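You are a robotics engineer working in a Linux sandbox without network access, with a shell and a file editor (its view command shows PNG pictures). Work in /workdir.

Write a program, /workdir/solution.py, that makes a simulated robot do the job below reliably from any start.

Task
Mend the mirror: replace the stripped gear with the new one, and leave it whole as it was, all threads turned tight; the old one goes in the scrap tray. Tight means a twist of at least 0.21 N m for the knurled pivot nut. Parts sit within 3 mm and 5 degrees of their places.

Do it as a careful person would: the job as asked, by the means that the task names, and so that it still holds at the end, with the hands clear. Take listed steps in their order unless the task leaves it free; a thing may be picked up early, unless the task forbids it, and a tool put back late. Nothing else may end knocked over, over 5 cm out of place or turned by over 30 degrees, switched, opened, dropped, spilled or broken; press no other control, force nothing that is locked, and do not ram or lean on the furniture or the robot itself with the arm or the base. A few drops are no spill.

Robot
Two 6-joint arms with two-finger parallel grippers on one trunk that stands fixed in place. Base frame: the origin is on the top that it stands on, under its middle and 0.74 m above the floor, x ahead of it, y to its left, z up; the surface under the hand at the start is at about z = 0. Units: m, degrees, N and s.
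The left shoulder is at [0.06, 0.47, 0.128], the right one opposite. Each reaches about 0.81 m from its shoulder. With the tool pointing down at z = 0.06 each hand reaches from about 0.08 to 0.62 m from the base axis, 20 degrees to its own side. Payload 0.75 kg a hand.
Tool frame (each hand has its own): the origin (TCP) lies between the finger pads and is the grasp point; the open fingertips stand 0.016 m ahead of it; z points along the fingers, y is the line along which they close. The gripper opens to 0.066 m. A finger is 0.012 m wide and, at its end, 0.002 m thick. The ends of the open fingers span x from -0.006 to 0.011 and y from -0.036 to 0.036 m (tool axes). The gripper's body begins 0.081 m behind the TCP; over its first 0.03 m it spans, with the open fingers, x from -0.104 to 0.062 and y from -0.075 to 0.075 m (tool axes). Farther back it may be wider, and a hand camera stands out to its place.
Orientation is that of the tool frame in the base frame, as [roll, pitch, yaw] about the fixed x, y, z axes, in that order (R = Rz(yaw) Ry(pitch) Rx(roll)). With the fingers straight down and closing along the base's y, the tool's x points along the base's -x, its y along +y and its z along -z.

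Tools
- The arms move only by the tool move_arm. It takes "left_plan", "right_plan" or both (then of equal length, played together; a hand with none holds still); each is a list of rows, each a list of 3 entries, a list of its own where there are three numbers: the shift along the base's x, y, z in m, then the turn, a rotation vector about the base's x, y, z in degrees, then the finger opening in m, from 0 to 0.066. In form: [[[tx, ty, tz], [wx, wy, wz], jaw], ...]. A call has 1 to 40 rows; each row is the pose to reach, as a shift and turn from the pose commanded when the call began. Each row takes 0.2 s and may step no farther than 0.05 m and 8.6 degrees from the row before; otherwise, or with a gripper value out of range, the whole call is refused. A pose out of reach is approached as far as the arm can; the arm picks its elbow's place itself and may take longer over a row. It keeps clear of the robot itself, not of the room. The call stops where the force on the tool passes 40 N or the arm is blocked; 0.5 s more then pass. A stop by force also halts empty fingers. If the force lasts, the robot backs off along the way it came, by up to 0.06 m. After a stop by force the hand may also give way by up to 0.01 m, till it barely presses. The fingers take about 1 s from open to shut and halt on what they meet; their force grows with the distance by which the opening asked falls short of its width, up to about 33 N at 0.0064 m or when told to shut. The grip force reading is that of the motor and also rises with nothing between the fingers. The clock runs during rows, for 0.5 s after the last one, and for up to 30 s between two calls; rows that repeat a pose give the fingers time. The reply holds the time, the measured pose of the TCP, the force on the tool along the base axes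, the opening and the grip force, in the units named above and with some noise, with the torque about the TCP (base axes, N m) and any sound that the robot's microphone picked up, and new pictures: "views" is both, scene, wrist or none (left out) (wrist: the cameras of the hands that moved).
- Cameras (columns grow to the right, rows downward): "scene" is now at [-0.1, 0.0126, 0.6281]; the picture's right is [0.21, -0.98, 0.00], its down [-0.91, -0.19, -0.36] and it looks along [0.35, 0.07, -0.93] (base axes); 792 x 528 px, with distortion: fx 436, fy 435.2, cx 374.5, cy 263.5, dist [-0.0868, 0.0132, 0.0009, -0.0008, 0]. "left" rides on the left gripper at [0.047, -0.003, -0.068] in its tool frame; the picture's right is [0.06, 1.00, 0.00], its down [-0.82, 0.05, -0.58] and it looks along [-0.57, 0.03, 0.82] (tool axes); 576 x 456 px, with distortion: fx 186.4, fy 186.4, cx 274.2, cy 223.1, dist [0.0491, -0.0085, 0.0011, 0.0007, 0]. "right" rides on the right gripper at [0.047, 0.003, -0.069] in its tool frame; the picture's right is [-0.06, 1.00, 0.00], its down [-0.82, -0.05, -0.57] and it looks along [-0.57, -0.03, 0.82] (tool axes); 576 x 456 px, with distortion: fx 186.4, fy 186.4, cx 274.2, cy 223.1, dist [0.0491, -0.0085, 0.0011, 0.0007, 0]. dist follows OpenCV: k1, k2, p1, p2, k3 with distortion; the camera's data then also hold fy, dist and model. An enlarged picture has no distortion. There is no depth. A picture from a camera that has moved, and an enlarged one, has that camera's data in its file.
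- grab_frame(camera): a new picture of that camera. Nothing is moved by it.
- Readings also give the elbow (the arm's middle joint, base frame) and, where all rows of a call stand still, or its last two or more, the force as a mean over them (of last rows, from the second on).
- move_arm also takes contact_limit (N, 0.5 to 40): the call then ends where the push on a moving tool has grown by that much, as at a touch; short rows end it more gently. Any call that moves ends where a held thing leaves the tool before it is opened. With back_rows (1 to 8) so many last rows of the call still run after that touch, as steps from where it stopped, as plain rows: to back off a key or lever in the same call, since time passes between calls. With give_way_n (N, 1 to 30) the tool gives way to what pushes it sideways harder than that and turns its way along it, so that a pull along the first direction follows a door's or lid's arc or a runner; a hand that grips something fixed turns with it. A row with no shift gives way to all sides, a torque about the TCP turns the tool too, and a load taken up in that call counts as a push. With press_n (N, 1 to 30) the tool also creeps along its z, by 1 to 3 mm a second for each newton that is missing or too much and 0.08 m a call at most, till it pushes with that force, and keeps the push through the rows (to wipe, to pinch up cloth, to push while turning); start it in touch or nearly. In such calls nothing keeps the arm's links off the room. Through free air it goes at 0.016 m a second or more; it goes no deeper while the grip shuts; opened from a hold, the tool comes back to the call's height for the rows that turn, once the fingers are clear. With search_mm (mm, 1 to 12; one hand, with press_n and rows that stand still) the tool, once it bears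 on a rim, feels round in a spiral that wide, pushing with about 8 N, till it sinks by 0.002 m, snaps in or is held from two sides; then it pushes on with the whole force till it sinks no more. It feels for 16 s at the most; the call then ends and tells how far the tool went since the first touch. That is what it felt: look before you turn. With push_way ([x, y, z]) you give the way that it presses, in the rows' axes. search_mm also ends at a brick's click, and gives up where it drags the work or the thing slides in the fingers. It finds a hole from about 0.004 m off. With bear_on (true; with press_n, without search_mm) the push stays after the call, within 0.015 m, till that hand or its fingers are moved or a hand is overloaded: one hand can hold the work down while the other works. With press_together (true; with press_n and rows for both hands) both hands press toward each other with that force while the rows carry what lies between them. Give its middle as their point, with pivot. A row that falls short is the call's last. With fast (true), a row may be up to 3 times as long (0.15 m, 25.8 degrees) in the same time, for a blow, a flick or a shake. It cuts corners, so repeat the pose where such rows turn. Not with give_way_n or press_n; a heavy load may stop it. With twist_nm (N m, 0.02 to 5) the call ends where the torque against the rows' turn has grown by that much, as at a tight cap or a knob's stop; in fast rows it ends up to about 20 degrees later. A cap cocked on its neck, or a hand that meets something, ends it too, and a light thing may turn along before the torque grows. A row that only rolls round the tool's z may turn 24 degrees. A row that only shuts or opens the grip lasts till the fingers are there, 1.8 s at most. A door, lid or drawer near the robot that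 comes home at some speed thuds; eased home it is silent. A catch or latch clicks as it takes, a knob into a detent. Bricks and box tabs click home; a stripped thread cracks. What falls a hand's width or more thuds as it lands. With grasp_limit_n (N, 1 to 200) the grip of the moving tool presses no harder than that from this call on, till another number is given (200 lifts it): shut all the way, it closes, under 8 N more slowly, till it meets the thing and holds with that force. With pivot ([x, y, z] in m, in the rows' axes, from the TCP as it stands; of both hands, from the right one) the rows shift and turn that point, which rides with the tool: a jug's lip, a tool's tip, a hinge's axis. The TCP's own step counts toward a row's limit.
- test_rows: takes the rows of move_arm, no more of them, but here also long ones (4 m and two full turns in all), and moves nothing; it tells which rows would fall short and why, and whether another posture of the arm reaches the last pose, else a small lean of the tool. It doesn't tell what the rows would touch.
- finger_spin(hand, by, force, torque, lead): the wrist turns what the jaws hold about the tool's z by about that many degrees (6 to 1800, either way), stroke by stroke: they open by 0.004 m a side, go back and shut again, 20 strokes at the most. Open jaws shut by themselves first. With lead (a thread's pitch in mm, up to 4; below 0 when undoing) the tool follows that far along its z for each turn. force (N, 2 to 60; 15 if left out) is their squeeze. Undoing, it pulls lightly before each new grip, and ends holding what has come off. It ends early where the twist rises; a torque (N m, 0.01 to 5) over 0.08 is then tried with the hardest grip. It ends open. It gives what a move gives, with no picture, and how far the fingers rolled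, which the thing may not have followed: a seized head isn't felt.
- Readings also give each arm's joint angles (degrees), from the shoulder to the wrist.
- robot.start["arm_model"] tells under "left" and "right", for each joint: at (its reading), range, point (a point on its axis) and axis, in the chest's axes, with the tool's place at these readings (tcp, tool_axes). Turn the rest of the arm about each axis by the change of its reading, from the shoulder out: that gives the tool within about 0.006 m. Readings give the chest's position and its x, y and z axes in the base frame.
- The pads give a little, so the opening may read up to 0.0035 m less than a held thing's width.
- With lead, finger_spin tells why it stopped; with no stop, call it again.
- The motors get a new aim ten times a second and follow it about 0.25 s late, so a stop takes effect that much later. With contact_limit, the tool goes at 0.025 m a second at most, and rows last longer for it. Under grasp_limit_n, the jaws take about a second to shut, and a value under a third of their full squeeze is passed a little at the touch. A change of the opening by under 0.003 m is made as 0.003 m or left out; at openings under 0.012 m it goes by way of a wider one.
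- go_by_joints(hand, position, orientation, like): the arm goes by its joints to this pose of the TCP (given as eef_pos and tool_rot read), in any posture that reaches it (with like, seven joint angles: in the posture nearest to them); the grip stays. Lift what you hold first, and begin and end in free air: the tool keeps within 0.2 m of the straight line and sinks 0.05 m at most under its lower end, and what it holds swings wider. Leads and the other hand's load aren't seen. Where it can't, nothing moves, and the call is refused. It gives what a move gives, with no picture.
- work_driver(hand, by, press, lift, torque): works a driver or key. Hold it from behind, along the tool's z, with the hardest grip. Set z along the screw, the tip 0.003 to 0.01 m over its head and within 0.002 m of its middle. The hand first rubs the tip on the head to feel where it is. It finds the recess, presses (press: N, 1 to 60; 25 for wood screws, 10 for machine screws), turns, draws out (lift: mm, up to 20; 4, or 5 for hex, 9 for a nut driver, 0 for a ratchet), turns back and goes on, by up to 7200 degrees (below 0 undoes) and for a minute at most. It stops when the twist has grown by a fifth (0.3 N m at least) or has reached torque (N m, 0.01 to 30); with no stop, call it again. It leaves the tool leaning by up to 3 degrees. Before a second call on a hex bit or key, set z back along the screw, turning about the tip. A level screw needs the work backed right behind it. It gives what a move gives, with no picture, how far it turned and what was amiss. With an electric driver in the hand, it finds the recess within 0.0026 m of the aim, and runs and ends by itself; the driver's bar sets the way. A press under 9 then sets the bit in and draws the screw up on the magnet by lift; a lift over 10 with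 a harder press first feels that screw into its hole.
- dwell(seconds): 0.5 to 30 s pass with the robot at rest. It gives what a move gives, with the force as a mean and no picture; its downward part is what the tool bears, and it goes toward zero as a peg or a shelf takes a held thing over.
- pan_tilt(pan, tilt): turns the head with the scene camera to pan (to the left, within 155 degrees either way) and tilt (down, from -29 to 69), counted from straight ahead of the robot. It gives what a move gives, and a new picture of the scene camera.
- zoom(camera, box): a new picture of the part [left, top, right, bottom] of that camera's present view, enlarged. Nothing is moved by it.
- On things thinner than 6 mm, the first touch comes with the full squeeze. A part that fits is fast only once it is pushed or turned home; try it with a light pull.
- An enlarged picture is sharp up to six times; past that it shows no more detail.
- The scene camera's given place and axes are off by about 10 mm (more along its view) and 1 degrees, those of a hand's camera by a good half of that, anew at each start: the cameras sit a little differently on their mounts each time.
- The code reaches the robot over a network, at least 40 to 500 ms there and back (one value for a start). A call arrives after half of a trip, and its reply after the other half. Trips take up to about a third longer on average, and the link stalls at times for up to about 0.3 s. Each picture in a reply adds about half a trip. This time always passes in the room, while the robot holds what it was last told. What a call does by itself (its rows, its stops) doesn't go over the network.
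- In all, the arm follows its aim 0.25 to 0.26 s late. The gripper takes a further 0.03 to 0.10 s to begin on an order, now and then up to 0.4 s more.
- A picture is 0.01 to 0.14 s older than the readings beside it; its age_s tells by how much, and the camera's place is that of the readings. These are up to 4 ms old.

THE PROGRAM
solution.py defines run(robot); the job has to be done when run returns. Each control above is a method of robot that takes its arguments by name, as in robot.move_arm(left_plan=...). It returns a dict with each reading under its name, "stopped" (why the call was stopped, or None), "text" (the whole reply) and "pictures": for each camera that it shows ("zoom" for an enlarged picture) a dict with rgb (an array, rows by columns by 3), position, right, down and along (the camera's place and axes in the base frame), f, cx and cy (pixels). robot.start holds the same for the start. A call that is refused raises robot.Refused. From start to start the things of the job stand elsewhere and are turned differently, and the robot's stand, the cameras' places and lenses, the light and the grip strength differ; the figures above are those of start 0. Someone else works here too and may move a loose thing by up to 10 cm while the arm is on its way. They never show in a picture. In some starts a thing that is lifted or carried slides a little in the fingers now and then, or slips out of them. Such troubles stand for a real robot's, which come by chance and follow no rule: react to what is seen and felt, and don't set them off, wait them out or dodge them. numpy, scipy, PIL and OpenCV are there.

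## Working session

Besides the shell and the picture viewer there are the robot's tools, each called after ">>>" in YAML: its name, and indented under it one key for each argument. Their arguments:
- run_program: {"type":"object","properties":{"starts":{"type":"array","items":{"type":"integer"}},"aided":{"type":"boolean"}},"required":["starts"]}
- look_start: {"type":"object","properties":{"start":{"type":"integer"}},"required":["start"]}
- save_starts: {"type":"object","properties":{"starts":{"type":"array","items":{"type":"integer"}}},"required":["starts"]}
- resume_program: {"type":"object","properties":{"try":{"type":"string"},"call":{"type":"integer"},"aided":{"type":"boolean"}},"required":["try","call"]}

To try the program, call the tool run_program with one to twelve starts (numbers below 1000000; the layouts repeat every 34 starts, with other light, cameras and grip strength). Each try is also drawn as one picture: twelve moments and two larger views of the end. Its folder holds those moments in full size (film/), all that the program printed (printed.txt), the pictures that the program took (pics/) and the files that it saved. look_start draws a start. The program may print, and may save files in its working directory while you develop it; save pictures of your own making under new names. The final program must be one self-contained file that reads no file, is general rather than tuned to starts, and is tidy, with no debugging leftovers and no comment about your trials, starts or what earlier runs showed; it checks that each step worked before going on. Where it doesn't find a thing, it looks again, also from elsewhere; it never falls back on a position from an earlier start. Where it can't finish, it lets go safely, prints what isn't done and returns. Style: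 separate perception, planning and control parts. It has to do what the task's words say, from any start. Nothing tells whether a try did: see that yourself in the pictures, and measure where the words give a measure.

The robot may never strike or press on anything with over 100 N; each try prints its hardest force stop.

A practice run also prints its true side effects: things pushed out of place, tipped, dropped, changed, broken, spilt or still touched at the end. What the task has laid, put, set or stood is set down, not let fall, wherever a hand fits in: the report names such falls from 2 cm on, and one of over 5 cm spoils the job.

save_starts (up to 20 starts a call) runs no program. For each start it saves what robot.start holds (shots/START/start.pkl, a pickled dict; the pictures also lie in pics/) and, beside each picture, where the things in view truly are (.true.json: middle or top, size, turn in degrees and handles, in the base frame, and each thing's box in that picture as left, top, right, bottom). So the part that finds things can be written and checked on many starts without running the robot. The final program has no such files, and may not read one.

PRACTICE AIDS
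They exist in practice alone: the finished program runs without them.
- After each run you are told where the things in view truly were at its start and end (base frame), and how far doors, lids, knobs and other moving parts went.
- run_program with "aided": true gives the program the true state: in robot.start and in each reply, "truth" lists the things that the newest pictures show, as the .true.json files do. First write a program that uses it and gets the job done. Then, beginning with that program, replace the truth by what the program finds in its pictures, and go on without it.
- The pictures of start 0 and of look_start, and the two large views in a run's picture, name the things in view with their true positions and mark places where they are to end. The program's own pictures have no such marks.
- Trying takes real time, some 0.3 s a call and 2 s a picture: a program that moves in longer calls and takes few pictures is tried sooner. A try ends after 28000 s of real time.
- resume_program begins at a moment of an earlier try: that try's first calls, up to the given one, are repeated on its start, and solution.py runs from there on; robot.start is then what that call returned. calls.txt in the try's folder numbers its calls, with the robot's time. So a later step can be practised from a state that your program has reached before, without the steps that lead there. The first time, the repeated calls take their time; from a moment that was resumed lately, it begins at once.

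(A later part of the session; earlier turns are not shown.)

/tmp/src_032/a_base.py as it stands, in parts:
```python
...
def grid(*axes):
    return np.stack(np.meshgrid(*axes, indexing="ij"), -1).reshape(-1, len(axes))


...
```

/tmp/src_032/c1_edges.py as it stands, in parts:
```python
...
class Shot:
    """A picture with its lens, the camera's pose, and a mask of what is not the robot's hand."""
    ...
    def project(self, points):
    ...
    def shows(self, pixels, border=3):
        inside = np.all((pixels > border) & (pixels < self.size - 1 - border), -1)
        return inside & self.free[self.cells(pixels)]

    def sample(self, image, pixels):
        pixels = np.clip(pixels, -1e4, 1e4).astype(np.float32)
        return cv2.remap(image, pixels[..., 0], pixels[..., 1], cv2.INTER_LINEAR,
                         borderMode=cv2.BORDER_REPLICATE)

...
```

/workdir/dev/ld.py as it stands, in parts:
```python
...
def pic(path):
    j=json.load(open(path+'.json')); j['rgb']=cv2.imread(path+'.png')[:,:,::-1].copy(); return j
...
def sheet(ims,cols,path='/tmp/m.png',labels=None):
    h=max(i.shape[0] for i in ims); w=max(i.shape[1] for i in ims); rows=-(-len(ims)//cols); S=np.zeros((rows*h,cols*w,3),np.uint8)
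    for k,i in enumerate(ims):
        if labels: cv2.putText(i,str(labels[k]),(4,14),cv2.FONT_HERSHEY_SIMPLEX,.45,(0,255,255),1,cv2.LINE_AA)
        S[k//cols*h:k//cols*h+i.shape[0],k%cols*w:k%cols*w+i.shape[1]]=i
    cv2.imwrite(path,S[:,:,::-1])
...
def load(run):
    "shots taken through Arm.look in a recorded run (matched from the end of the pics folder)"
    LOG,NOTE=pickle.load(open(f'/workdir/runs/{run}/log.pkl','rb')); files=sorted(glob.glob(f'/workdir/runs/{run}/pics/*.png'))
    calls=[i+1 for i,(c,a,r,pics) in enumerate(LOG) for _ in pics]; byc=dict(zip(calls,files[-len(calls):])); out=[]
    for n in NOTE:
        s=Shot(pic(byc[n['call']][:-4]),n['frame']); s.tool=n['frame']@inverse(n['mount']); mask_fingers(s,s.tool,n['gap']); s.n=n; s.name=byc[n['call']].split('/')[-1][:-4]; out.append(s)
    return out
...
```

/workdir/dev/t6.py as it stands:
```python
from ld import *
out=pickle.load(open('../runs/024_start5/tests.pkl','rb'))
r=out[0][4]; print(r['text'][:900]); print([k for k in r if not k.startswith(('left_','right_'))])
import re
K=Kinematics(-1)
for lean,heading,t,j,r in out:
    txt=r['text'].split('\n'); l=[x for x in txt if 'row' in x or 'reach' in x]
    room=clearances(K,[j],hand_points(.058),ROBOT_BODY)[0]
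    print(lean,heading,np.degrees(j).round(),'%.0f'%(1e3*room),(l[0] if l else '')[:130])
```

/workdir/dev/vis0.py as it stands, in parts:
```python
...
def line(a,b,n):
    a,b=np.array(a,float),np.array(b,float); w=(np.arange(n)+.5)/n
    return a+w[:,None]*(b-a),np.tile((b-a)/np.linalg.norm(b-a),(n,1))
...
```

```bash
cd /workdir && cat src/e1_arm.py src/e2_hand.py
```

```text
# ======================================================================================
# Control
# ======================================================================================

class Link:
    """The robot's controls, with the newest readings and the sounds that came back from them."""

    def __init__(self, robot):
        self.robot = robot
        self.readings = dict(robot.start)
        self.sounds = ""

    def call(self, control, **arguments):
        try:
            reply = getattr(self.robot, control)(**arguments)
        except self.robot.Refused as refusal:
            raise Trouble(f"{control} was refused: {refusal}") from refusal
        self.readings.update(reply)
        self.sounds += str(reply.get("heard") or "")
        return reply


class Arm:
    """One arm with its gripper and camera. Poses and joint angles here are the true ones.

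    The motors read each joint off by an offset, which pictures of the mirror reveal. Each
    joint also rests off its aim by a sag, and trails it by its friction while it moves.
    """

    FRICTION = np.array([0.15, 0.60, 0.38, 0.16, 0.18, 0.13]) * DEG
    STILL = np.array([0.03, 0.05, 0.04, 0.06, 0.05, 0.15]) * DEG
    MOST_ROWS = 40

    def __init__(self, link, name):
        self.link, self.name = link, name
        self.chain = Kinematics(1 if name == "left" else -1)
        self.aim, self.anchored = self.read_pose, False
        self.jaw = WIDE_OPEN
        self.offsets = np.zeros(6)
        self.sag = np.zeros(6)
        self.lens = Shot(link.call("grab_frame", camera=name)["pictures"][name])
        self.given_mount = inverse(self.read_pose) @ self.lens.frame
        self.mount = self.given_mount

    # ---- Readings

    def reading(self, what):
        return np.array(self.link.readings[f"{self.name}_{what}"], float)

    @property
    def read_pose(self):
        axes = Rotation.from_euler("xyz", self.reading("tool_rot"), degrees=True).as_matrix()
        return pose(self.reading("eef_pos"), axes)

    @property
    def joints(self):
        return self.chain.joints(self.read_pose) + self.offsets

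    @property
    def pose(self):
        return self.chain.tool(self.joints)

    @property
    def gap(self):
        return float(self.reading("finger_gap"))

    @property
    def push(self):
        """The upward force on the tool; the joints' friction adds a few newtons to it."""
        return float(self.reading("contact_force")[2])

    @property
    def twist(self):
        """The torque on the tool about the vertical; it is above zero against tightening a nut."""
        return float(self.reading("ft_torque")[2])

    # ---- Pictures

    def look(self, points=None):
        """A shot from the hand's camera: the whole view, or enlarged around some points."""
        if points is None:
            picture = self.link.call("grab_frame", camera=self.name)["pictures"][self.name]
        else:
            self.lens.frame = self.pose @ self.mount
            picture = self.link.call("zoom", camera=self.name, box=zoom_box(self.lens, points))["pictures"]["zoom"]
        shot = Shot(picture, self.pose @ self.mount)
        mask_fingers(shot, self.pose, self.gap)
        return shot

    def see_fingers(self):
        """Where the fingers truly are in the supposed tool frame, from shots at two openings."""
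        shots, gaps = [], []
        for gap in (0.028, WIDE_OPEN):
            self.set_jaw(gap)
            shot = self.look(place(self.pose, grid([-0.022, 0.016], [-0.04, 0.04], [-0.005, TIP_AHEAD])))
            shot.frame, shot.free[:] = self.given_mount, True
            shots.append(shot)
            gaps.append(self.gap)
        return find_fingers(shots, gaps)

    def calibrate_camera(self):
        """Find how the camera sits on the hand; where the fingers show badly, try another background."""
        fits = [self.see_fingers()]
        for angle in np.array([45, -90, 135]) * DEG:
            if fits[-1].support > 0.85:
                break
            self.roll_by(angle)
            fits.append(self.see_fingers())
        best = max(fits, key=lambda fit: fit.support)
        note("fingers", self.name, [round(f.support, 2) for f in fits])
        if best.support < 0.6:
            raise Trouble(f"the {self.name} camera does not show the fingers")
        self.mount = inverse(best.frame) @ self.given_mount

    # ---- Motion

    def plan_for(self, aims):
        """The rows that lead through aims given as read poses."""
        steps = [difference(aim, self.aim) for aim in aims]
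        return {f"{self.name}_plan": [[step[3:].tolist(), (step[:3] / DEG).tolist(), self.jaw] for step in steps]}

    def send(self, aims, **options):
        """Play aims given as read poses; returns why the robot stopped, if it did."""
        for first in range(0, len(aims), self.MOST_ROWS):
            batch = aims[first:first + self.MOST_ROWS]
            reply = self.link.call("move_arm", **self.plan_for(batch), **options)
            stopped = reply["stopped"] or reply.get(f"{self.name} hand out of reach, approached as far as the arm can")
            self.aim = self.read_pose if stopped else batch[-1]
            if stopped:
                self.anchored = False
                return stopped
        return None

    def can_follow(self, path):
        """Ask the robot whether it would follow a path of joint angles to its end."""
        aims = [self.aim_for(path[index]) for index in np.linspace(0, len(path) - 1, self.MOST_ROWS).astype(int)]
        return f"{self.name} hand would fall short" not in self.link.call("test_rows", **self.plan_for(aims))

    def aim_for(self, joints, moving=0):
        reach = np.hypot(*(self.chain.links(joints)[1] - self.chain.shoulder)[:2])
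        weight = np.array([0, -2.1 * reach, -0.45, 0, 0, 0]) * DEG
        return self.chain.tool(joints - self.offsets + weight + self.sag + moving * self.FRICTION)

    def anchor(self):
        """Command the present pose outright, since rows count from a command that is not read back."""
        aim = self.aim_for(self.joints)
        angles = Rotation.from_matrix(aim[:3, :3]).as_euler("xyz", degrees=True)
        with suppress(Trouble):
            self.link.call("go_by_joints", hand=self.name, position=aim[:3, 3].tolist(),
                           orientation=angles.tolist(), like=self.reading("joint angles").tolist())
            self.aim, self.anchored = aim, True

    def follow(self, path, pace=0.035, free=True, **options):
        """Move along a path of joint angles, at most pace metres a row.

        In free air, what the joints then miss corrects their sag. Against something it is the push.
        """
        rows = paced(self.chain, path, pace)
        aims, moving, turned_at = [], np.zeros(6), rows[0].copy()
        for joints in rows[1:]:
            gone = abs(joints - turned_at) > self.STILL
            moving = np.where(gone, np.sign(joints - turned_at), moving)
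            turned_at = np.where(gone, joints, turned_at)
            aims.append(self.aim_for(joints, moving))
        if free:
            aims += [aims[-1], self.aim_for(rows[-1])]
        stopped = self.send(aims, **options)
        if free and not stopped:
            self.sag += np.clip(0.5 * (rows[-1] - self.joints) * abs(moving), -0.3 * DEG, 0.3 * DEG)
        return stopped

    def line_to(self, goal, pace=0.02, **options):
        return self.follow(straight_path(self.chain, self.pose, goal), pace, **options)

    def settle(self, goal, within=0.0006, tries=5):
        """Correct the pose until it is this near the goal sideways, and nearly so in height."""
        for _ in range(tries):
            miss = difference(goal, self.pose)
            if length(miss[3:5]) < within and abs(miss[5]) < 2 * within and length(miss[:3]) < 12 * within:
                return True
            if self.line_to(goal):
                break
        return False

    def roll_by(self, angle):
        """Turn about the tool's own axis, clockwise as seen from the wrist."""
        shares = np.linspace(0, 1, 2 + int(abs(angle) / (22 * DEG)))[1:]
        self.send([self.aim @ upright([0, 0, 0], share * angle) for share in shares])

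    def roll_to(self, roll):
        """Turn about the tool's own axis to this angle of the last joint."""
        self.roll_by(roll - self.offsets[5] - self.chain.joints(self.aim)[5])

    def set_jaw(self, opening, **options):
        self.jaw = float(np.clip(opening, 0.0, WIDE_OPEN))
        return self.send([self.aim], **options)


class Hand(Arm):
    """An arm at work on the bench. grip is the pose of its load in the tool's frame."""

    FULL_GRIP = 200
    TOUCH, FIRM = 9.0, 16.0

    def __init__(self, link, name, bench):
        super().__init__(link, name)
        self.bench, self.partner = bench, None
        self.load, self.grip = None, None
        self.resting, self.calibrated = False, False

    @property
    def shape(self):
        return hand_points(self.jaw) if self.load is None else loaded_shape(self.load, self.grip, self.gap)

    @property
    def hulls(self):
        """Sets of points that enclose the arm's links, the hand and its load."""
        elbow, wrist, tool = self.chain.links(self.joints)
        spine = [self.chain.shoulder, elbow, wrist, place(tool, [0, 0, -0.12])]
        return [rounded(ends, 0.06) for ends in zip(spine, spine[1:])] + [rounded(place(tool, self.shape), 0.012)]

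    # ---- Moving

    def send(self, aims, **options):
        stopped = super().send(aims, **options)
        if self.load is not None and (not self.spans(self.load, self.grip) or "left the tool" in (stopped or "")):
            part = self.load
            self.bench.lose(part)
            self.bench.last_seen[part] = self.let_go()
            raise Trouble(f"the {part.name} slipped from the fingers")
        return stopped

    def way_to(self, goal):
        """A load is carried low; an empty hand stays over any part that may have been moved."""
        return route(self.chain, self.pose, goal, self.shape, self.bench.obstacles(), 0.07 if self.load else 0.13)

    def travel(self, goal, to_rest=False):
        """Go to a pose by a clear way, once the other arm is out of the way."""
        if not to_rest:
            self.partner.rest()
        if not self.anchored:
            self.anchor()
        self.resting = False
        stopped = self.follow(self.way_to(goal))
        if stopped:
            raise Trouble(f"the {self.name} arm was stopped: {stopped}")
        self.resting = to_rest

    def first_in_reach(self, choices, least_room, approach=0.09):
        """The first of these tool poses that has room, and that the robot will go to beside its own body."""
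        for choice in [choice for choice in choices if choice.room > least_room][:15]:
            above = lifted(self.chain, choice.tool, choice.tool[2, 3] + approach)
            descent = straight_path(self.chain, above, raised(choice.tool, -0.004))
            with suppress(Trouble):
                way = self.way_to(above)
                if clearances(self.chain, descent, self.shape, ROBOT_BODY).min() >= AMPLE_ROOM:
                    return choice.tool
                self.partner.rest()
                if self.can_follow(np.vstack([way, descent])):
                    return choice.tool
        return None

    def go_to_view(self, position, heading):
        self.jaw = WIDE_OPEN
        self.travel(plan_view(self.chain, position, heading, self.shape, self.bench.obstacles()))

    def rest(self):
        if not self.resting:
            self.travel(hanging(self.chain.shoulder + [0.2, 0.0, 0.14], np.pi), to_rest=True)

    def rise(self, height, pace=0.012):
        self.line_to(lifted(self.chain, self.pose, self.pose[2, 3] + height), pace)

    def lower_to(self, goal):
        """Aim down at a pose; returns how far above it the tool stays."""
        self.line_to(goal, 0.006, free=False)
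        return self.pose[2, 3] - goal[2, 3]

    def feel_down(self, goal, hardness=TOUCH):
        """Go down toward a pose in short steps until something bears the tool; returns the height left.

        Bearing shows as a rise of the push, and of the height by which the soft arm trails its aim.
        """
        left, strains = self.pose[2, 3] - goal[2, 3], [6.0]
        for aim in np.linspace(left, 0.0, 2 + int(max(0.0, left) / 0.0026))[1:]:
            lag = self.lower_to(raised(goal, aim))
            strain = self.push + 1500 * lag
            note("feel", round(1e3 * aim, 1), round(1e3 * lag, 1), self.push, quiet=True)
            if strain > np.median(strains) + hardness:
                break
            strains.append(strain)
        return self.pose[2, 3] - goal[2, 3]

    def relax(self):
        """Stop pushing."""
        self.send([self.aim_for(self.joints)])

    def steady_twist(self, readings=4):
        twists = []
        for _ in range(readings):
            self.link.call("dwell", seconds=0.5)
            twists.append(self.twist)
        return float(np.mean(twists))

    # ---- Holding

    def spans(self, part, grip):
        return -0.0055 < self.gap - (COVER_WALL if part.is_pinched(grip) else 2 * part.radius) < 0.0012

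    def close_on(self, part, frame, force=FULL_GRIP):
        """Shut the fingers on a part that stands at this pose."""
        self.set_jaw(0.0, grasp_limit_n=force)
        grip = inverse(self.pose) @ frame
        if not self.spans(part, grip):
            self.set_jaw(part.opening)
            raise Trouble(f"the fingers missed the {part.name}")
        if not part.is_pinched(grip):
            grip[1, 3] -= place(grip, part.middle)[1]
        self.load, self.grip = part, grip

    def let_go(self, opening=None):
        """Open the fingers; returns the pose at which the load stays."""
        part, frame = self.load, self.pose @ self.grip
        self.load = None
        self.set_jaw(opening or part.opening)
        return frame

    # ---- Seeing

    def look(self, points=None, past_load=False):
        shot = super().look(points)
        if past_load and self.load is not None:
            shot.mask_out(place(self.pose @ self.grip, self.load.points))
        return shot

    def see(self, frame, half_width, height):
        """An enlarged shot of the space over a pose."""
        return self.look(place(frame, space_over(half_width, height)), past_load=True)

    def see_load(self):
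        """Measure how the load sits in the fingers; returns whether it could be made out."""
        part = self.load
        shot = self.look(place(self.pose @ self.grip, 1.2 * part.points)).within(self.pose)
        fit = fit_held(shot, part, self.grip)
        note("load", part.name, fit, self.grip)
        if fit.support > 0.5:
            self.grip = fit.frame
        return fit.support > 0.5

    def level_by(self, seen, known, doubt):
        """Work out the joints' offsets from a thing as just seen, whose pose is known but for some doubt."""
        read, in_tool = self.joints - self.offsets, inverse(self.pose) @ seen

        def misses(offsets):
            frame = self.chain.tool(read + offsets) @ in_tool
            return np.r_[difference(frame, known) / doubt, offsets / (1.2 * DEG)]

        self.offsets = least_squares(misses, self.offsets).x
        note("offsets", np.degrees(self.offsets).round(1).tolist())
        return self.pose @ in_tool
```

```bash
cd /workdir && cat src/f1_lookout.py src/f2_porter.py
```

```text
# ======================================================================================
# The job
# ======================================================================================

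class Lookout:
    """Keeps what is known of the bench up to date, with the head's camera and the hands' cameras."""

    TILT = 69
    # How far, in turn and shift, a hand's view of the mirror may differ from what was known of it.
    FROM_OVERVIEW = np.array([0.1 * DEG, 0.1 * DEG, 1.2 * DEG, 0.01, 0.01, 0.0005])
    FROM_OTHER_HAND = np.array([0.4 * DEG, 0.4 * DEG, 0.8 * DEG, 0.002, 0.002, 0.002])

    def __init__(self, link, bench, hands):
        self.link, self.bench, self.hands = link, bench, hands
        self.head_shift = np.zeros(3)

    def head_shot(self, picture):
        return Shot(picture, shifted(Shot.given_frame(picture), self.head_shift))

    def overview(self, pan=0, tilt=TILT):
        shot = self.head_shot(self.link.call("pan_tilt", pan=pan, tilt=tilt)["pictures"]["scene"])
        for hand in self.hands:
            shot.mask_out(*hand.hulls)
        return shot

    def survey(self):
        """Find the mirror and what stands round it. The mirror's height corrects that of the head's camera."""
        bench = self.bench
        for pan, tilt in ((0, self.TILT), (30, 62), (-30, 62), (0, 50)):
            shot = self.overview(pan, tilt)
            mirror = spot_mirror(shot, bench.mounted)
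            if mirror is not None:
                bench.mirror, self.head_shift = levelled(mirror), -mirror[2, 3] * UP
                shot.frame = shifted(shot.frame, self.head_shift)
                board = spot_board(shot, bench.mirror)
                bench.clutter = [] if board is None else [solid.moved(board) for solid in BOARD]
                self.look_round(shot)
                return
        raise Trouble("the mirror is not to be seen")

    def look_round(self, shot=None):
        """See afresh where the table is bare and where the tray stands."""
        bench, shot = self.bench, shot or self.overview()
        self.note_tray(shot)
        table = spot_bare_table(shot, bench.obstacles())
        bench.table = np.where(table == 0, bench.table, table)

    def note_tray(self, shot):
        tray = spot_tray(shot, self.bench.mirror)
        if tray is not None:
            self.bench.tray = tray
        return tray is not None

    def see_mirror(self, hand, known, at_post):
        """The mirror's pose as a hand's camera sees it, from over the post or from beside the head."""
        position = place(known, 0.28 * UP) if at_post else plan_side_view(hand.chain, known)
        outward = -known[:3, 0] if at_post else position - known[:3, 3]
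        doubt = [0.012, 0.012, 0.005] if at_post else [0.008, 0.008, 0.003]
        for rise, least_support in ((0.0, 0.65), (0.05, 0.6), (-0.03, 0.5)):
            hand.go_to_view(position + rise * UP, np.arctan2(outward[1], outward[0]))
            shot = hand.look(place(known, grid([-0.135, 0.12], [-0.08, 0.08], [0.0, 0.11])))
            fit = find_mirror_from_hand(shot, known, self.bench.mounted, doubt)
            note("find mirror", hand.name, fit, known)
            if fit.support > least_support:
                return fit.frame
        raise Trouble(f"the {hand.name} camera does not find the mirror")

    def calibrate(self, hand, at_post):
        """Learn from a view of the mirror how the arm's readings are off."""
        bench, known = self.bench, levelled(self.bench.mirror)
        if hand.calibrated:
            return
        seen = self.see_mirror(hand, known, at_post)
        seen = hand.level_by(seen, known, self.FROM_OVERVIEW if at_post else self.FROM_OTHER_HAND)
        if at_post:
            bench.mirror = seen
            self.sight_post(hand)
            bench.mirror = hand.level_by(bench.mirror, known, self.FROM_OVERVIEW)
            shift = (bench.mirror - known)[:3, 3] * [1, 1, 0]
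            self.head_shift += shift
            bench.clutter = [solid.moved(pose(shift)) for solid in bench.clutter]
        hand.calibrated = True

    def view_drive(self, hand, covered):
        """Go over the drive; returns a shot of it and the plate."""
        mirror = self.bench.mirror
        hand.travel(mirror @ hanging([0.016, 0, 0.21] if covered else [0, 0, 0.18], np.pi))
        return hand.look(place(mirror, grid([-0.10, 0.10], [-0.065, 0.065], [0.01, 0.09])), past_load=True)

    def sight_post(self, hand):
        """Go over the post and refine the mirror's pose from there; returns the shots, the closest last."""
        bench = self.bench
        shots = [self.view_drive(hand, COVER in bench.mounted)]
        if COVER not in bench.mounted:
            shots.append(hand.see(raised(bench.mirror, 0.07), 0.028, 0.075))
        fit = fit_mirror(shots, bench.mirror, bench.mounted)
        note("sight post", "", fit, bench.mirror)
        if fit.support < 0.4:
            raise Trouble("the hand's camera has lost the mirror")
        bench.mirror = fit.frame
        return shots

    def search_mirror(self, hand, part):
        """Look for a fallen part on the drive and on the plate; returns whether it is there."""
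        bench, hand.jaw = self.bench, part.opening
        if part is COVER:
            frame = find_loose_cover(self.view_drive(hand, covered=True), bench.mirror)
        else:
            shots = self.sight_post(hand)
            if COVER not in bench.mounted and height_on_post(shots[-1], bench.mirror, part):
                bench.mounted.append(part)
                return True
            frame = find_on_plate(shots[0], bench.mirror, part)
        if frame is not None:
            bench.lying[part] = frame
        return frame is not None

    def view_from_hand(self, hand, place_, heading, height):
        hand.go_to_view(np.r_[place_[:2], height], heading)
        return hand.look(), hand.look

    def view_from_head(self):
        shot = self.overview()
        self.look_round(shot)
        return shot, lambda points: self.head_shot(
            self.link.call("zoom", camera="scene", box=zoom_box(shot, points))["pictures"]["zoom"])

    def views(self, last_seen):
        """Wide shots of the table, each with the means to enlarge a part of it."""
        hands = sorted((hand for hand in self.hands if hand.load is None), key=lambda hand: hand.resting)
        if last_seen is not None and hands:
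            self.calibrate(hands[0], at_post=False)
            yield self.view_from_hand(hands[0], last_seen[:3, 3], heading_of(hands[0].pose), 0.26)
        yield self.view_from_head()
        for hand in hands:
            self.calibrate(hand, at_post=False)
            side = np.sign(hand.chain.shoulder[1])
            for x, y, heading in ((0.30, 0.08, 90), (0.30, 0.30, 90), (0.03, 0.24, 180), (0.20, 0.20, 0)):
                yield self.view_from_hand(hand, np.array([x, side * y, 0]), side * heading * DEG, 0.30)

    def search_table(self, part):
        """Look for a part where it was last seen, and then all over the table; returns whether it is there."""
        bench, last_seen = self.bench, self.bench.last_seen.get(part)
        below = [] if last_seen is None else [place(last_seen, part.middle)]
        for shot, enlarge in self.views(last_seen):
            for spot in map(bench.spot_under, spot_likely_places(shot, part, bench.obstacles())[:5] + below):
                close = enlarge(spot + space_over(part.body.half[0] + 0.03, part.height))
                frame = recognise(close, part, spot, 0.025)
                if frame is not None:
                    bench.lying[part] = bench.standing(part, frame)
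                    return True
            below = []
        return False

    def view_end_of_cover(self, hand):
        """Look at a cover that lies on its side from beyond one end, to see which end is the open one."""
        cover = self.bench.lying[COVER]
        middle = place(cover, COVER.middle)
        outward = cover[:3, 2] * np.sign(cover[:3, 2] @ (hand.chain.shoulder + [0.2, 0, 0] - middle) + 1e-9)
        hand.go_to_view(middle + 0.1 * outward + 0.15 * UP, np.arctan2(outward[1], outward[0]))
        if is_reversed(hand.see(cover, COVER.body.half[0] + 0.02, COVER.height), cover):
            self.bench.lying[COVER] = cover @ COVER.flip


class Porter:
    """Moves parts about on the table."""

    def __init__(self, bench, lookout):
        self.bench, self.lookout = bench, lookout

    def set_down(self, hand, tool):
        """Stand the load where it is at this pose of the tool, and draw the hand away."""
        part = hand.load
        hand.line_to(raised(tool, 0.022))
        hand.settle(raised(tool, 0.012), 0.002, 1)
        height = hand.feel_down(raised(tool, -0.024)) - 0.024
        note("rest", part.name, height)
        if not -0.018 < height < 0.010:
            raise Trouble(f"the {part.name} found no flat place to stand on")
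        hand.relax()
        self.bench.lying[part] = self.bench.standing(part, hand.let_go(part.parting))
        hand.rise(part.height + 0.015)

    def choose_parking(self, hand, taker, leans, or_anywhere):
        """The tool's pose at which to let go of the load; a spot that the arm cannot get to is shunned."""
        bench, part = self.bench, hand.load
        plan = partial(plan_parking, bench, hand.chain, part, hand.grip)
        for _ in range(4):
            choice = plan(taker and taker.chain, leans)
            if choice.room < GOOD_ROOM and or_anywhere:
                choice = plan()
            elif choice.room < GOOD_ROOM and part is OLD_GEAR and taker and COVER in bench.mounted:
                on_cover = plan_handover_on_cover(bench, hand.chain, part, hand.grip, taker.chain)
                choice = max(choice, on_cover, key=lambda option: option.room)
            if choice.room <= LEAST_ROOM:
                break
            if hand.first_in_reach([choice], LEAST_ROOM, 0.04) is not None:
                return choice.tool
            bench.shunned.append(choice.tool[:3, 3] * [1, 1, 0])
        raise Trouble(f"there is no room on the table for the {part.name}")

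    def park(self, hand, taker=None, leans=UPRIGHT_ONLY, or_anywhere=False):
        """Stand the load on bare table, where this hand or another can take it again."""
        self.lookout.look_round()
        tool = self.choose_parking(hand, taker, leans, or_anywhere)
        frame = tool @ hand.grip
        hand.travel(raised(tool, 0.04))
        hand.see_load()
        self.set_down(hand, frame @ inverse(hand.grip))

    def choose_grasp(self, part, *ways):
        """The first of these ways, each a hand and its leans, that gives a good grasp of a part, and the tool's pose."""
        bench = self.bench
        for least_room in (FAIR_ROOM, LEAST_ROOM, 0.001):
            for way in ways:
                hand, leans = way
                hand.jaw = part.opening
                grasps = plan_grasps(hand.chain, part, bench.lying[part], bench.obstacles(part), leans)
                tool = hand.first_in_reach(grasps, least_room)
                if tool is not None:
                    return way, tool
        bench.lose(part)
        raise Trouble(f"no hand can get at the {part.name}")

    def aim_at(self, hand, part, tool, within):
        """Look at a part that the hand is on its way to; returns the tool's pose for it as it lies now."""
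        bench, known = self.bench, self.bench.lying[part]
        fit = find_part(hand.see(known, part.body.half[0] + within, part.height), part, known, within)
        note("find", part.name, fit, known)
        if fit.support < 0.58 * part.likeness:
            bench.lose(part)
            raise Trouble(f"the {part.name} is not where it was")
        bench.lying[part], change = fit.frame, difference(fit.frame, known)
        if is_upright(known) and part is not COVER:
            tool = shifted(tool, change[3:])
        elif length(change[:3]) < 30 * DEG:
            tool = fit.frame @ inverse(known) @ tool
        else:
            raise Trouble(f"the {part.name} lies another way round")
        if clearances(hand.chain, [hand.chain.joints(tool)], hand.shape, bench.obstacles(part))[0] < 0.001:
            raise Trouble(f"the hand has no room at the {part.name}")
        return tool

    def pick_up(self, hand, part, tool):
        """Take a part from where it lies, looking at it twice on the way down to a pose of the tool."""
        bench, back = self.bench, run_up(part, self.bench.lying[part], tool)
        self.lookout.calibrate(hand, at_post=False)
        hand.jaw = part.opening
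        hand.travel(lifted(hand.chain, tool @ back, tool[2, 3] + 0.09))
        for within in (0.025, 0.008):
            tool = self.aim_at(hand, part, tool, within)
            bottom, top = part.heights(bench.lying[part])
            hand.line_to(raised(tool @ back, top + TIP_AHEAD + 0.012 - (tool @ back)[2, 3]))
        if back[2, 3]:
            hand.line_to(tool @ back, 0.008)
        hand.line_to(tool, 0.008)
        hand.settle(tool, 0.0008, 2)
        frame = bench.lying[part]
        bench.lose(part)
        hand.close_on(part, frame if part is COVER or frame[:3, 2] @ tool[:3, 2] < 0 else frame @ part.flip)
        hand.rise(POST_TOP + 0.02 - bottom if bench.over_drive(frame) and bottom < POST_TOP else 0.025)
        hand.see_load()

    def take(self, hand, part, leans):
        """Pick a part up in the way wanted, or else in any way; returns the hand that has it, and whether as wanted."""
        wanted = (hand, leans)
        way, tool = self.choose_grasp(part, wanted, (hand, ANY_LEAN), (hand.partner, ANY_LEAN))
        self.pick_up(way[0], part, tool)
        return way[0], way is wanted

    def fetch(self, hand, part, leans=UPRIGHT_ONLY):
        """Get a part into this hand. Where it cannot be taken as it lies, things are first moved or turned over."""
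        bench = self.bench
        if hand.partner.load is not None:
            self.park(hand.partner, hand, leans)
        blocker = find_blocker(bench, hand.chain, part)
        if blocker is not None:
            self.park(self.take(hand, blocker, ANY_LEAN)[0], hand)
        if part is COVER and plumb_axis(bench.lying[part])[0] != 2:
            self.lookout.view_end_of_cover(hand)
        for _ in range(5):
            frame = bench.lying[part]
            carrier, as_wanted = self.take(hand, part, leans)
            if as_wanted:
                return
            if is_upright(frame):
                bench.shunned.append(frame[:3, 3])
            self.park(carrier, hand, leans)
        raise Trouble(f"the {part.name} cannot be got into the {hand.name} hand")

    def tool_over_tray(self, hand):
        tool = hand.first_in_reach(plan_scrapping(self.bench, hand.chain, hand.load, hand.grip), 0.001)
        if tool is None:
            raise Trouble("there is no room for the hand over the tray")
        return tool

    def lay_in_tray(self, hand):
        """Lay the load in the tray, which is looked at again from right above, and see that it lies there."""
        bench, part = self.bench, hand.load
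        self.lookout.look_round()
        for _ in range(4):
            if bench.tray is None:
                break
            expected, tool = bench.tray, self.tool_over_tray(hand)
            hand.travel(lifted(hand.chain, tool, 0.12))
            if not self.lookout.note_tray(hand.look(past_load=True)):
                bench.tray = None
                hand.rest()
                self.lookout.look_round()
            elif length((bench.tray - expected)[:3, 3]) < 0.025:
                hand.see_load()
                tool = self.tool_over_tray(hand)
                hand.travel(raised(tool, 0.05))
                self.set_down(hand, tool)
                return self.check_in_tray(hand, part)
        raise Trouble("the scrap tray is not to be found")

    def check_in_tray(self, hand, part):
        bench = self.bench
        hand.rise(0.07)
        self.lookout.note_tray(hand.look())
        bench.lose(part)
        guess = bench.last_seen[part]
        fit = find_part(hand.see(guess, part.radius + 0.025, part.height), part, guess, 0.025)
        note("in tray", fit, guess)
        if fit.support < 0.58 * part.likeness or not bench.in_tray(fit.frame):
            raise Trouble(f"the {part.name} is not to be seen in the tray")
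```

```bash
cd /workdir && cat src/f3_fitter.py src/g_repair.py; cat dev/rec.py
```

```text
class Fitter:
    """Works at the post with one hand."""

    PITCH = 0.00175
    NUT_FREE = 0.127
    NUT_OPENING = 0.042
    LIGHT_GRIP = 18
    AIMED_TWIST, LEAST_TWIST = 0.30, 0.235
    HOPS = [np.zeros(3)] + [about_z(angle) @ [0.002, 0, 0] for angle in np.array([0, 180, 60, 240, 120, 300]) * DEG]

    def __init__(self, hand, bench, lookout):
        self.hand, self.bench, self.lookout = hand, bench, lookout

    def frame_at(self, part, height):
        """A part's pose at a height on the post."""
        return self.bench.mirror @ raised(part.mounted, height - part.seat)

    @property
    def load_height(self):
        return (inverse(self.bench.mirror) @ self.hand.pose @ self.hand.grip)[2, 3]

    def sight(self, part):
        """Look down on the post with open fingers; returns the height at which the part shows on it, or None."""
        self.hand.jaw = part.opening
        return height_on_post(self.lookout.sight_post(self.hand)[-1], self.bench.mirror, part)

    # ---- Taking parts off

    def take_off(self, part):
        hand, bench = self.hand, self.bench
        height = self.sight(part) or part.seat
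        frame = self.frame_at(part, height)
        tool = frame @ tool_on(part, np.pi)
        hand.line_to(raised(tool, part.height - part.grip_height + 0.006), 0.015)
        hand.line_to(tool, 0.01)
        hand.settle(tool, 0.0008, 2)
        try:
            hand.close_on(part, frame)
        except Trouble:
            bench.lose(part)
            raise
        if part is NUT:
            self.unscrew(height, may_be_loose=NUT in bench.last_seen or height > NUT.seat)
        hand.rise(POST_TOP + 0.014 - self.load_height, 0.008)
        if self.load_height < POST_TOP:
            raise Trouble(f"the {part.name} sticks on the post")
        bench.mounted.remove(part)
        hand.see_load()

    def regrip_nut(self, roll, height, force):
        """Let go of the nut, turn the hand to a roll angle, and take the nut again."""
        hand, frame = self.hand, self.frame_at(NUT, height)
        if hand.load is not None:
            hand.let_go(self.NUT_OPENING)
        hand.roll_to(roll)
        hand.settle(frame @ tool_on(NUT, heading_of(inverse(frame) @ hand.pose)), 0.0008, 2)
        hand.close_on(NUT, frame, force)

    def nut_comes_up(self):
        """Whether the held nut follows a light pull."""
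        hand, start = self.hand, self.hand.pose
        hand.line_to(raised(start, 0.006), 0.003, free=False)
        risen = hand.pose[2, 3] - start[2, 3]
        note("pull", risen, hand.push)
        if risen < 0.0035:
            hand.relax()
        return risen >= 0.0035

    def unscrew(self, height, may_be_loose):
        """Turn the held nut back, stroke by stroke, until it can be lifted."""
        hand = self.hand
        if may_be_loose and self.nut_comes_up():
            return
        low, high = plan_strokes(hand.chain, hand.pose, self.bench.obstacles(NUT))
        for _ in range(int(12 * 2 * np.pi / (high - low))):
            self.regrip_nut(high, height, hand.FULL_GRIP)
            hand.roll_to(low)
            if hand.twist > -0.22:
                height = min(self.NUT_FREE, height + (high - low) / (2 * np.pi) * self.PITCH)
            hand.grip = inverse(hand.pose) @ self.frame_at(NUT, height)
            note("stroke", height, hand.twist, quiet=True)
            if (may_be_loose or height > self.NUT_FREE - 0.002) and self.nut_comes_up():
                return
        raise Trouble("the nut does not come off")

    # ---- Putting parts on

    def tool_for(self, height):
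        """The tool's pose that has its load on the post at a height."""
        part, held = self.hand.load, inverse(self.hand.grip)
        heading = 0.0 if part is COVER else np.pi - heading_of(held)
        return self.frame_at(part, height) @ upright([0, 0, 0], heading) @ held

    def holds_squarely(self):
        """Whether the load sits in the fingers well enough to be put on."""
        part, held = self.hand.load, inverse(self.hand.grip)
        miss = difference(held, tool_on(part, heading_of(held)))
        slack = 1.0 if part is NUT else 2.0
        note("square", miss)
        return length(miss[3:5]) < 0.002 * slack and -0.0025 < miss[5] < 0.003 * slack and tilt_of(held) < 4 * DEG * slack

    def bring_over_post(self):
        hand = self.hand
        if self.holds_squarely():
            hand.travel(self.tool_for(POST_TOP + 0.014))
            hand.see_load()
        if not self.holds_squarely():
            raise Trouble(f"the {hand.load.name} sits askew in the fingers")

    def feed_down(self, start, end):
        """Lower the load over the post to a height, trying to the sides where it is held up."""
        hand, height = self.hand, start
        for hop in self.HOPS:
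            above = shifted(self.tool_for(height), hop)
            hand.line_to(above, 0.012)
            hand.settle(above, 0.0005, 4)
            hand.feel_down(shifted(self.tool_for(end - 0.010), hop), hand.FIRM)
            note("fed", round(1e3 * (self.load_height - end), 1), hand.push, difference(hand.pose, self.tool_for(self.load_height)))
            if self.load_height < end + 0.0035:
                return
            height = self.load_height + 0.004
        raise Trouble(f"the {hand.load.name} does not go down the post")

    def put_on(self, part):
        hand, heard = self.hand, len(self.hand.link.sounds)
        if part is NUT:
            self.feed_down(POST_TOP + 0.004, self.NUT_FREE)
            self.screw_on()
        else:
            self.feed_down(0.078 if part is COVER else POST_TOP + 0.004, part.seat)
            hand.relax()
            self.bench.mounted.append(part)
        hand.let_go()
        self.withdraw(part)
        if self.sight(part) != part.seat:
            raise Trouble(f"the {part.name} is not down on its seat")
        if part is COVER and "snap" not in hand.link.sounds[heard:]:
            self.press_cover()

    def withdraw(self, part):
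        """Draw the open fingers up along the post, clear of a part on it."""
        hand = self.hand
        clear = self.frame_at(part, max(POST_TOP, part.seat + part.height) + 0.012)
        hand.line_to(clear @ tool_on(NUT, heading_of(inverse(clear) @ hand.pose)), 0.015)

    def screw_on(self):
        """Start the nut under a light push, run it down with a light grip, and tighten it.

        On the seated nut the light grip slips: the twist rises, or the hand strays from the post.
        """
        hand = self.hand
        low, high = plan_strokes(hand.chain, hand.pose, self.bench.obstacles())
        hand.roll_to(high)
        self.bench.mounted.append(NUT)
        height, idle = self.NUT_FREE, [0.04] * 3
        hand.relax()
        while height > NUT.seat - 3 * self.PITCH:
            self.regrip_nut(low, max(height, NUT.seat), self.LIGHT_GRIP)
            centred = hand.pose
            steps = 1 if height > NUT.seat + 2 * self.PITCH else int(np.ceil((high - low) / (44 * DEG)))
            for _ in range(steps):
                hand.roll_by((high - low) / steps)
                height -= (high - low) / steps / (2 * np.pi) * self.PITCH
                note("run", height, hand.twist, length((hand.pose - centred)[:2, 3]))
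                if hand.twist > np.median(idle) + 0.09 or length((hand.pose - centred)[:2, 3]) > 0.003:
                    if self.tighten(low, max(height, NUT.seat), np.median(idle)):
                        return
                    break
                idle.append(hand.twist)
        raise Trouble("the nut does not get tight")

    def tighten(self, roll, height, idle):
        """Turn the nut on in small steps with the full grip; returns whether it took the twist that makes it tight."""
        hand, peak, held = self.hand, 0.0, 0.0
        self.regrip_nut(roll, height, hand.FULL_GRIP)
        for step in range(16):
            hand.roll_by(2 * DEG)
            peak = max(peak, hand.twist - idle)
            if hand.twist - idle > self.LEAST_TWIST:
                held = max(held, hand.steady_twist() - idle)
            note("tighten", hand.twist - idle, held, float(idle))
            if held > self.AIMED_TWIST or (step > 2 and peak < 0.1):
                break
        return held > self.LEAST_TWIST

    def press_cover(self):
        """Press on the cover with the fingertips until it snaps home."""
        hand, heard = self.hand, len(self.hand.link.sounds)
        hand.jaw = 0.016
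        for along in (0.004, 0.028, -0.020):
            top = self.frame_at(COVER, COVER.seat) @ hanging([along, 0, COVER.height + TIP_AHEAD], np.pi)
            hand.line_to(raised(top, 0.008))
            for depth in np.arange(0.0, 0.024, 0.002):
                hand.lower_to(raised(top, -depth))
                if "snap" in hand.link.sounds[heard:] or hand.push > 32:
                    break
            note("pressed", float(depth), hand.push)
            hand.line_to(raised(top, 0.008), 0.006)
            if "snap" in hand.link.sounds[heard:] and self.sight(COVER) == COVER.seat:
                return
        raise Trouble("the cover does not snap home")


class Repair:
    """The steps of the repair. Each picks up from wherever a failed attempt has left things."""

    ATTEMPTS = 8

    def __init__(self, robot):
        self.link, self.bench = Link(robot), Bench()
        self.hands = [Hand(self.link, name, self.bench) for name in ("left", "right")]
        self.hands[0].partner, self.hands[1].partner = self.hands[::-1]
        self.lookout = Lookout(self.link, self.bench, self.hands)
        self.porter = Porter(self.bench, self.lookout)
        self.fitter = None

    def steps(self):
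        yield "look over the bench", self.get_ready
        for part in (COVER, NUT, SPRING, RING, OLD_GEAR):
            yield f"take off the {part.name}", partial(self.remove, part)
        for part in (NEW_GEAR, RING, SPRING, NUT, COVER):
            yield f"put on the {part.name}", partial(self.install, part)
        yield "lay the stripped gear in the scrap tray", self.scrap
        yield "clear the hands", self.stand_clear

    def get_ready(self):
        if self.fitter is None:
            for hand in self.hands:
                hand.calibrate_camera()
            self.lookout.survey()
            hand = min(self.hands, key=lambda hand: place(inverse(self.bench.mirror), hand.chain.shoulder)[0])
            self.fitter = Fitter(hand, self.bench, self.lookout)
        self.lookout.calibrate(self.fitter.hand, at_post=True)
        if not self.lookout.search_table(NEW_GEAR):
            raise Trouble("the new gear is not to be found")

    def locate(self, part):
        """Make sure that a part's whereabouts are known; one that fell may have come down on the mirror."""
        bench = self.bench
        if part in bench.mounted or part in bench.lying or any(hand.load is part for hand in self.hands):
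            return
        searches = [partial(self.lookout.search_mirror, self.fitter.hand), self.lookout.search_table]
        off_post = (bench.last_seen[part] - bench.mirror)[:3, 3]
        if length(off_post[:2]) > 0.06 + 0.6 * off_post[2]:
            searches.reverse()
        if not any(search(part) for search in searches):
            raise Trouble(f"the {part.name} is not to be found")

    def remove(self, part):
        hand, bench = self.fitter.hand, self.bench
        self.locate(part)
        if part in bench.mounted:
            self.fitter.take_off(part)
        elif part in bench.lying and bench.over_drive(bench.lying[part]):
            self.porter.fetch(hand, part, ANY_LEAN)
        if hand.load is part:
            self.porter.park(hand, self.scrapper if part is OLD_GEAR else None, ANY_LEAN, or_anywhere=True)

    @property
    def scrapper(self):
        """The hand on the tray's side."""
        if self.bench.tray is None:
            return self.fitter.hand.partner
        return min(self.hands, key=lambda hand: length(hand.chain.shoulder - self.bench.tray[:3, 3]))

    def scrap(self):
        hand = self.scrapper
        self.locate(OLD_GEAR)
        if OLD_GEAR in self.bench.lying and self.bench.in_tray(self.bench.lying[OLD_GEAR]):
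            return
        if hand.load is None:
            self.porter.fetch(hand, OLD_GEAR, ANY_LEAN)
        self.porter.lay_in_tray(hand)

    def install(self, part):
        hand, bench = self.fitter.hand, self.bench
        if hand.load is not None and not (hand.load is part and self.fitter.holds_squarely()):
            self.porter.park(hand, hand)
        for other in (COVER, part):
            self.locate(other)
        if part in bench.mounted:
            self.fitter.take_off(part)
        if hand.load is None:
            self.porter.fetch(hand, part)
        self.fitter.bring_over_post()
        self.fitter.put_on(part)

    def stand_clear(self):
        for hand in self.hands:
            hand.rest()

    def back_off(self):
        """Draw the hands straight up from whatever they were at; a part that is on the post stays there."""
        for hand in self.hands:
            if not hand.resting:
                hand.anchor()
                if hand.load in self.bench.mounted:
                    hand.let_go()
                over_post = length((hand.pose - self.bench.mirror)[:2, 3]) < 0.05
                hand.rise(max(0.0, (0.22 if over_post else 0.12) - hand.pose[2, 3]))

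    def attempt(self, step):
        for attempts_left in reversed(range(self.ATTEMPTS)):
            try:
                if attempts_left < self.ATTEMPTS - 1 and self.bench.mirror is not None:
                    self.back_off()
                return step()
            except Trouble as trouble:
                note("TROUBLE", trouble)
                if not attempts_left:
                    raise

    def give_up(self):
        """Set down what the hands hold, and take them out of the way."""
        if self.bench.mirror is None:
            return
        with suppress(Trouble):
            self.back_off()
        for hand in self.hands:
            with suppress(Trouble):
                if hand.load is not None:
                    self.porter.park(hand)
                hand.rest()

    def carry_out(self):
        steps = list(self.steps())
        for index, (name, step) in enumerate(steps):
            mark(self, name, index)
            try:
                self.attempt(step)
            except Trouble as trouble:
                self.give_up()
                print(f"Stopped: {trouble}. Not done: {'; '.join(name for name, _ in steps[index:])}.")
                return
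        print("The mirror is mended, and the stripped gear lies in the scrap tray.")


def run(robot):
    Repair(robot).carry_out()


# ---------------- dev recording ----------------
import pickle as _pk, base64 as _b64
np.set_printoptions(precision=4, suppress=True, linewidth=200)
LOG = []; NOTE = []; STATES = {}; TAG = ['']; BASE = [0]
_call = Link.call
def _logged(self, control, **a):
    r = _call(self, control, **a)
    LOG.append((control, a, {k: v for k, v in r.items() if k not in ('pictures', 'text')}, list(r.get('pictures', {}) or {})))
    for k in r:
        if 'out of reach' in k or 'fall short' in k: note('SHORT', control, str(r[k])[:110])
    if r.get('stopped'): note('STOP', str(r['stopped'])[:150])
    if r.get('heard'): note('SOUND', r['heard'])
    return r
Link.call = _logged
_look = Arm.look
def _looked(self, *a, **k):
    s = _look(self, *a, **k); s.call = len(LOG)
    NOTE.append(dict(call=len(LOG), arm=self.name, frame=s.frame.copy(), mount=self.mount.copy(), given=self.given_mount.copy(), gap=self.gap, offsets=self.offsets.copy(), tag=TAG[0], truth=self.link.readings.get('truth'),
        load=self.load and self.load.name, grip=None if self.load is None else self.grip.copy(), mirror=self.bench.mirror, mounted=[p.name for p in self.bench.mounted], lying={p.name: f for p, f in self.bench.lying.items()}))
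    return s
Arm.look = _looked
def dump(): _pk.dump((LOG, NOTE), open('log.pkl', 'wb')); _pk.dump(STATES, open('states.pkl', 'wb'))
def fmt(d): return '%s deg %s mm' % (np.degrees(d[:3]).round(1), (d[3:] * 1e3).round(1))
def truth(link, name):
    for r in [link.robot.start] + [l[2] for l in LOG][::-1][:0]:
        pass
    for r in [l[2] for l in LOG][::-1] + [link.robot.start]:
        for t in r.get('truth') or []:
            if t['name'].endswith(name): return t
FULL = []
def note(*a, quiet=False):
    out = []; a = list(a)
    while a:
        x = a.pop(0)
        if isinstance(x, Fit): out.append('%.2f/%d' % (x.support, x.seen)); out.append(fmt(difference(x.frame, a.pop(0))) if a else '')
        elif isinstance(x, np.ndarray) and x.shape == (6,): out.append(fmt(x))
        elif isinstance(x, float): out.append('%.4f' % x)
        else: out.append(str(x))
    line = '[%d] ' % (len(LOG) + BASE[0]) + ' '.join(out); FULL.append(line)
    if out[0] == 'TROUBLE': print(TAG[0], line)
_PARTS = {p.name: p for p in (OLD_GEAR, NEW_GEAR, RING, SPRING, NUT, COVER)}
_KEYS = ('aim', 'jaw', 'offsets', 'sag', 'mount', 'grip', 'anchored', 'resting', 'calibrated')
def mark(job, tag, index=0):
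    b = job.bench; TAG[0] = tag; FULL.append('== %s call %d t %s' % (tag, len(LOG) + BASE[0], job.link.readings['clock']))
    if job.fitter is None: return
    STATES[len(LOG) + BASE[0]] = _pk.dumps(dict(index=index, fitter=job.fitter.hand.name, mirror=b.mirror, tray=b.tray, clutter=[(s.frame, s.half, s.round, s.bevel) for s in b.clutter], table=b.table.astype(np.int8),
        mounted=[p.name for p in b.mounted], lying={p.name: f for p, f in b.lying.items()},
        hands=[dict({k: getattr(h, k) for k in _KEYS}, load=h.load and h.load.name) for h in job.hands]))
def restore(job, call, text):
    d = _pk.loads(_b64.b64decode(text)); b = job.bench; BASE[0] = call
    b.mirror, b.tray, b.clutter, b.table = d['mirror'], d['tray'], [Solid(*s) for s in d['clutter']], d['table'].astype(int)
    b.mounted = [_PARTS[n] for n in d['mounted']]; b.lying = {_PARTS[n]: f for n, f in d['lying'].items()}
    for h, s in zip(job.hands, d['hands']):
        h.__dict__.update(s); h.load = s['load'] and _PARTS[s['load']]
        if h.name == d['fitter']: job.fitter = Fitter(h, b, job.lookout)
    return d['index']
def run(robot):
    job = Repair(robot)
    try:
        if 'RESUME' in globals():
            index = restore(job, *RESUME); steps = list(job.steps()); job.steps = lambda: steps[index:globals().get('UNTIL')]
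        job.carry_out()
    finally:
        dump(); open('notes.txt', 'w').write('\n'.join(FULL) + '\n')
```

```bash
cd /workdir && cat /tmp/t6.py; cat dev/ld.py; ls; ls runs 2>/dev/null | tail -15; ls tries 2>/dev/null | tail -15
```

```text
exec(open('/workdir/dev/ld.py').read())
ims=[];L=[]
for run in sys.argv[1:]:
    LOG,NOTE=pickle.load(open(f'runs/{run}/log.pkl','rb')); files=sorted(glob.glob(f'/workdir/runs/{run}/pics/*.png'))
    calls=[i+1 for i,(c,a,r,pics) in enumerate(LOG) for _ in pics]; byc=dict(zip(calls,files[-len(calls):]))
    c=[i+1 for i,l in enumerate(LOG) if l[0]=='pan_tilt'][-1]
    st=pickle.load(open(f'runs/{run}/states.pkl','rb')); d=pickle.loads(st[max(st)])
    s=Shot(pic(byc[c][:-4])); im=canvas(s,1,1.0); t=Colours(s).table; im[~t]=im[~t]//2
    for v,col in((1,(0,255,0)),(0,(0,0,255)),(-1,(255,0,0))): dots(im,s.project(WORK_AREA[d['table']==v]),1,col,2)
    ims.append(cv2.resize(im,None,fx=.7,fy=.7,interpolation=cv2.INTER_AREA)); L.append(run)
sheet(ims,3,labels=L)
"""load src modules into one namespace + dev helpers"""
import glob,json,pickle,sys,time
for _f in sorted(glob.glob('/workdir/src/*.py')): exec(compile(open(_f).read(),_f,'exec'))
np.set_printoptions(precision=4,suppress=True,linewidth=180)
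def pic(path):
    j=json.load(open(path+'.json')); j['rgb']=cv2.imread(path+'.png')[:,:,::-1].copy(); return j
def rpy(v): return Rotation.from_euler('xyz',v,degrees=True).as_matrix()
def canvas(shot,scale=1,gamma=.7):
    im=(255*(shot.rgb/255.)**gamma).astype(np.uint8); im[~shot.free]=im[~shot.free]//2+np.array([60,0,60],np.uint8)
    return cv2.resize(im,None,fx=scale,fy=scale,interpolation=cv2.INTER_CUBIC)
def dots(im,px,scale=1,col=(0,255,0),r=1):
    for p in px:
        if abs(p).max()<5000: cv2.circle(im,tuple(np.round(((p+.5)*scale-.5)*16).astype(int).tolist()),int(16*r),col,-1,cv2.LINE_AA,4)
    return im
def sheet(ims,cols,path='/tmp/m.png',labels=None):
    h=max(i.shape[0] for i in ims); w=max(i.shape[1] for i in ims); rows=-(-len(ims)//cols); S=np.zeros((rows*h,cols*w,3),np.uint8)
    for k,i in enumerate(ims):
        if labels: cv2.putText(i,str(labels[k]),(4,14),cv2.FONT_HERSHEY_SIMPLEX,.45,(0,255,255),1,cv2.LINE_AA)
        S[k//cols*h:k//cols*h+i.shape[0],k%cols*w:k%cols*w+i.shape[1]]=i
    cv2.imwrite(path,S[:,:,::-1])
def fmt(d): return '%s deg %s mm'%(np.degrees(d[:3]).round(2),(d[3:]*1e3).round(1))
def load(run):
    "shots taken through Arm.look in a recorded run (matched from the end of the pics folder)"
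    LOG,NOTE=pickle.load(open(f'/workdir/runs/{run}/log.pkl','rb')); files=sorted(glob.glob(f'/workdir/runs/{run}/pics/*.png'))
    calls=[i+1 for i,(c,a,r,pics) in enumerate(LOG) for _ in pics]; byc=dict(zip(calls,files[-len(calls):])); out=[]
    for n in NOTE:
        s=Shot(pic(byc[n['call']][:-4]),n['frame']); s.tool=n['frame']@inverse(n['mount']); mask_fingers(s,s.tool,n['gap']); s.n=n; s.name=byc[n['call']].split('/')[-1][:-4]; out.append(s)
    return out
def overlay(s,outline_of,frame,scale=1):
    O,px,n=visible_edges(s,outline_of,frame); im=canvas(s,scale)
    if len(O):
        off,st=s.edges_near(px,n,O[:,6],2); ok=(st>.02)&(abs(off)<1.2); dots(im,px[ok],scale); dots(im,px[~ok],scale,(255,0,0))
    return im
PARTS={p.name:p for p in(OLD_GEAR,NEW_GEAR,RING,SPRING,NUT,COVER)}
def by_call(run,base=0): return {s.n['call']+base:s for s in load(run)}
QUIET=[False]
def note(*a,quiet=False):
    if not QUIET[0] and not quiet: print('  ',*[('%.2f/%d'%(x.support,x.seen) if isinstance(x,Fit) else '' if isinstance(x,np.ndarray) else '%.4f'%x if isinstance(x,float) else x) for x in a],end='')
build.sh
dev
pics
runs
shots
solution.py
src
start0
031_start121
031_start77
031_start78
032_start103
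032_start104
032_start105
032_start106
032_start109
032_start110
032_start111
032_start115
032_start117
032_start120
032_start77
032_start80
```

```bash
cd /workdir && cat > /tmp/t7.py <<'E'
exec(open('/workdir/dev/ld.py').read())
# rectified top view of the first overview, per start
ims=[];L=[]
for run in sys.argv[1:]:
    LOG,NOTE=pickle.load(open(f'runs/{run}/log.pkl','rb')); files=sorted(glob.glob(f'/workdir/runs/{run}/pics/*.png'))
    calls=[i+1 for i,(c,a,r,pics) in enumerate(LOG) for _ in pics]; byc=dict(zip(calls,files[-len(calls):]))
    c=[i+1 for i,l in enumerate(LOG) if l[0]=='pan_tilt'][0]
    s=Shot(pic(byc[c][:-4]))
    xs=np.arange(0.62,-0.22,-0.0025); ys=np.arange(0.62,-0.62,-0.0025)
    P=grid(xs,ys,[0.0]); px=s.project(P).reshape(len(xs),len(ys),2)
    im=s.sample(s.rgb,px).copy(); im[~s.shows(px)]=0
    for x in np.arange(-0.2,0.61,0.1):
        r=int((0.62-x)/0.0025); cv2.line(im,(0,r),(12,r),(255,255,0),1); cv2.putText(im,'%.1f'%x,(14,r+4),cv2.FONT_HERSHEY_SIMPLEX,.35,(255,255,0),1)
    ims.append(im); L.append(run)
sheet(ims,3,labels=L)
E
python /tmp/t7.py $(ls runs | grep ^032)
```

```text
(no output)
```

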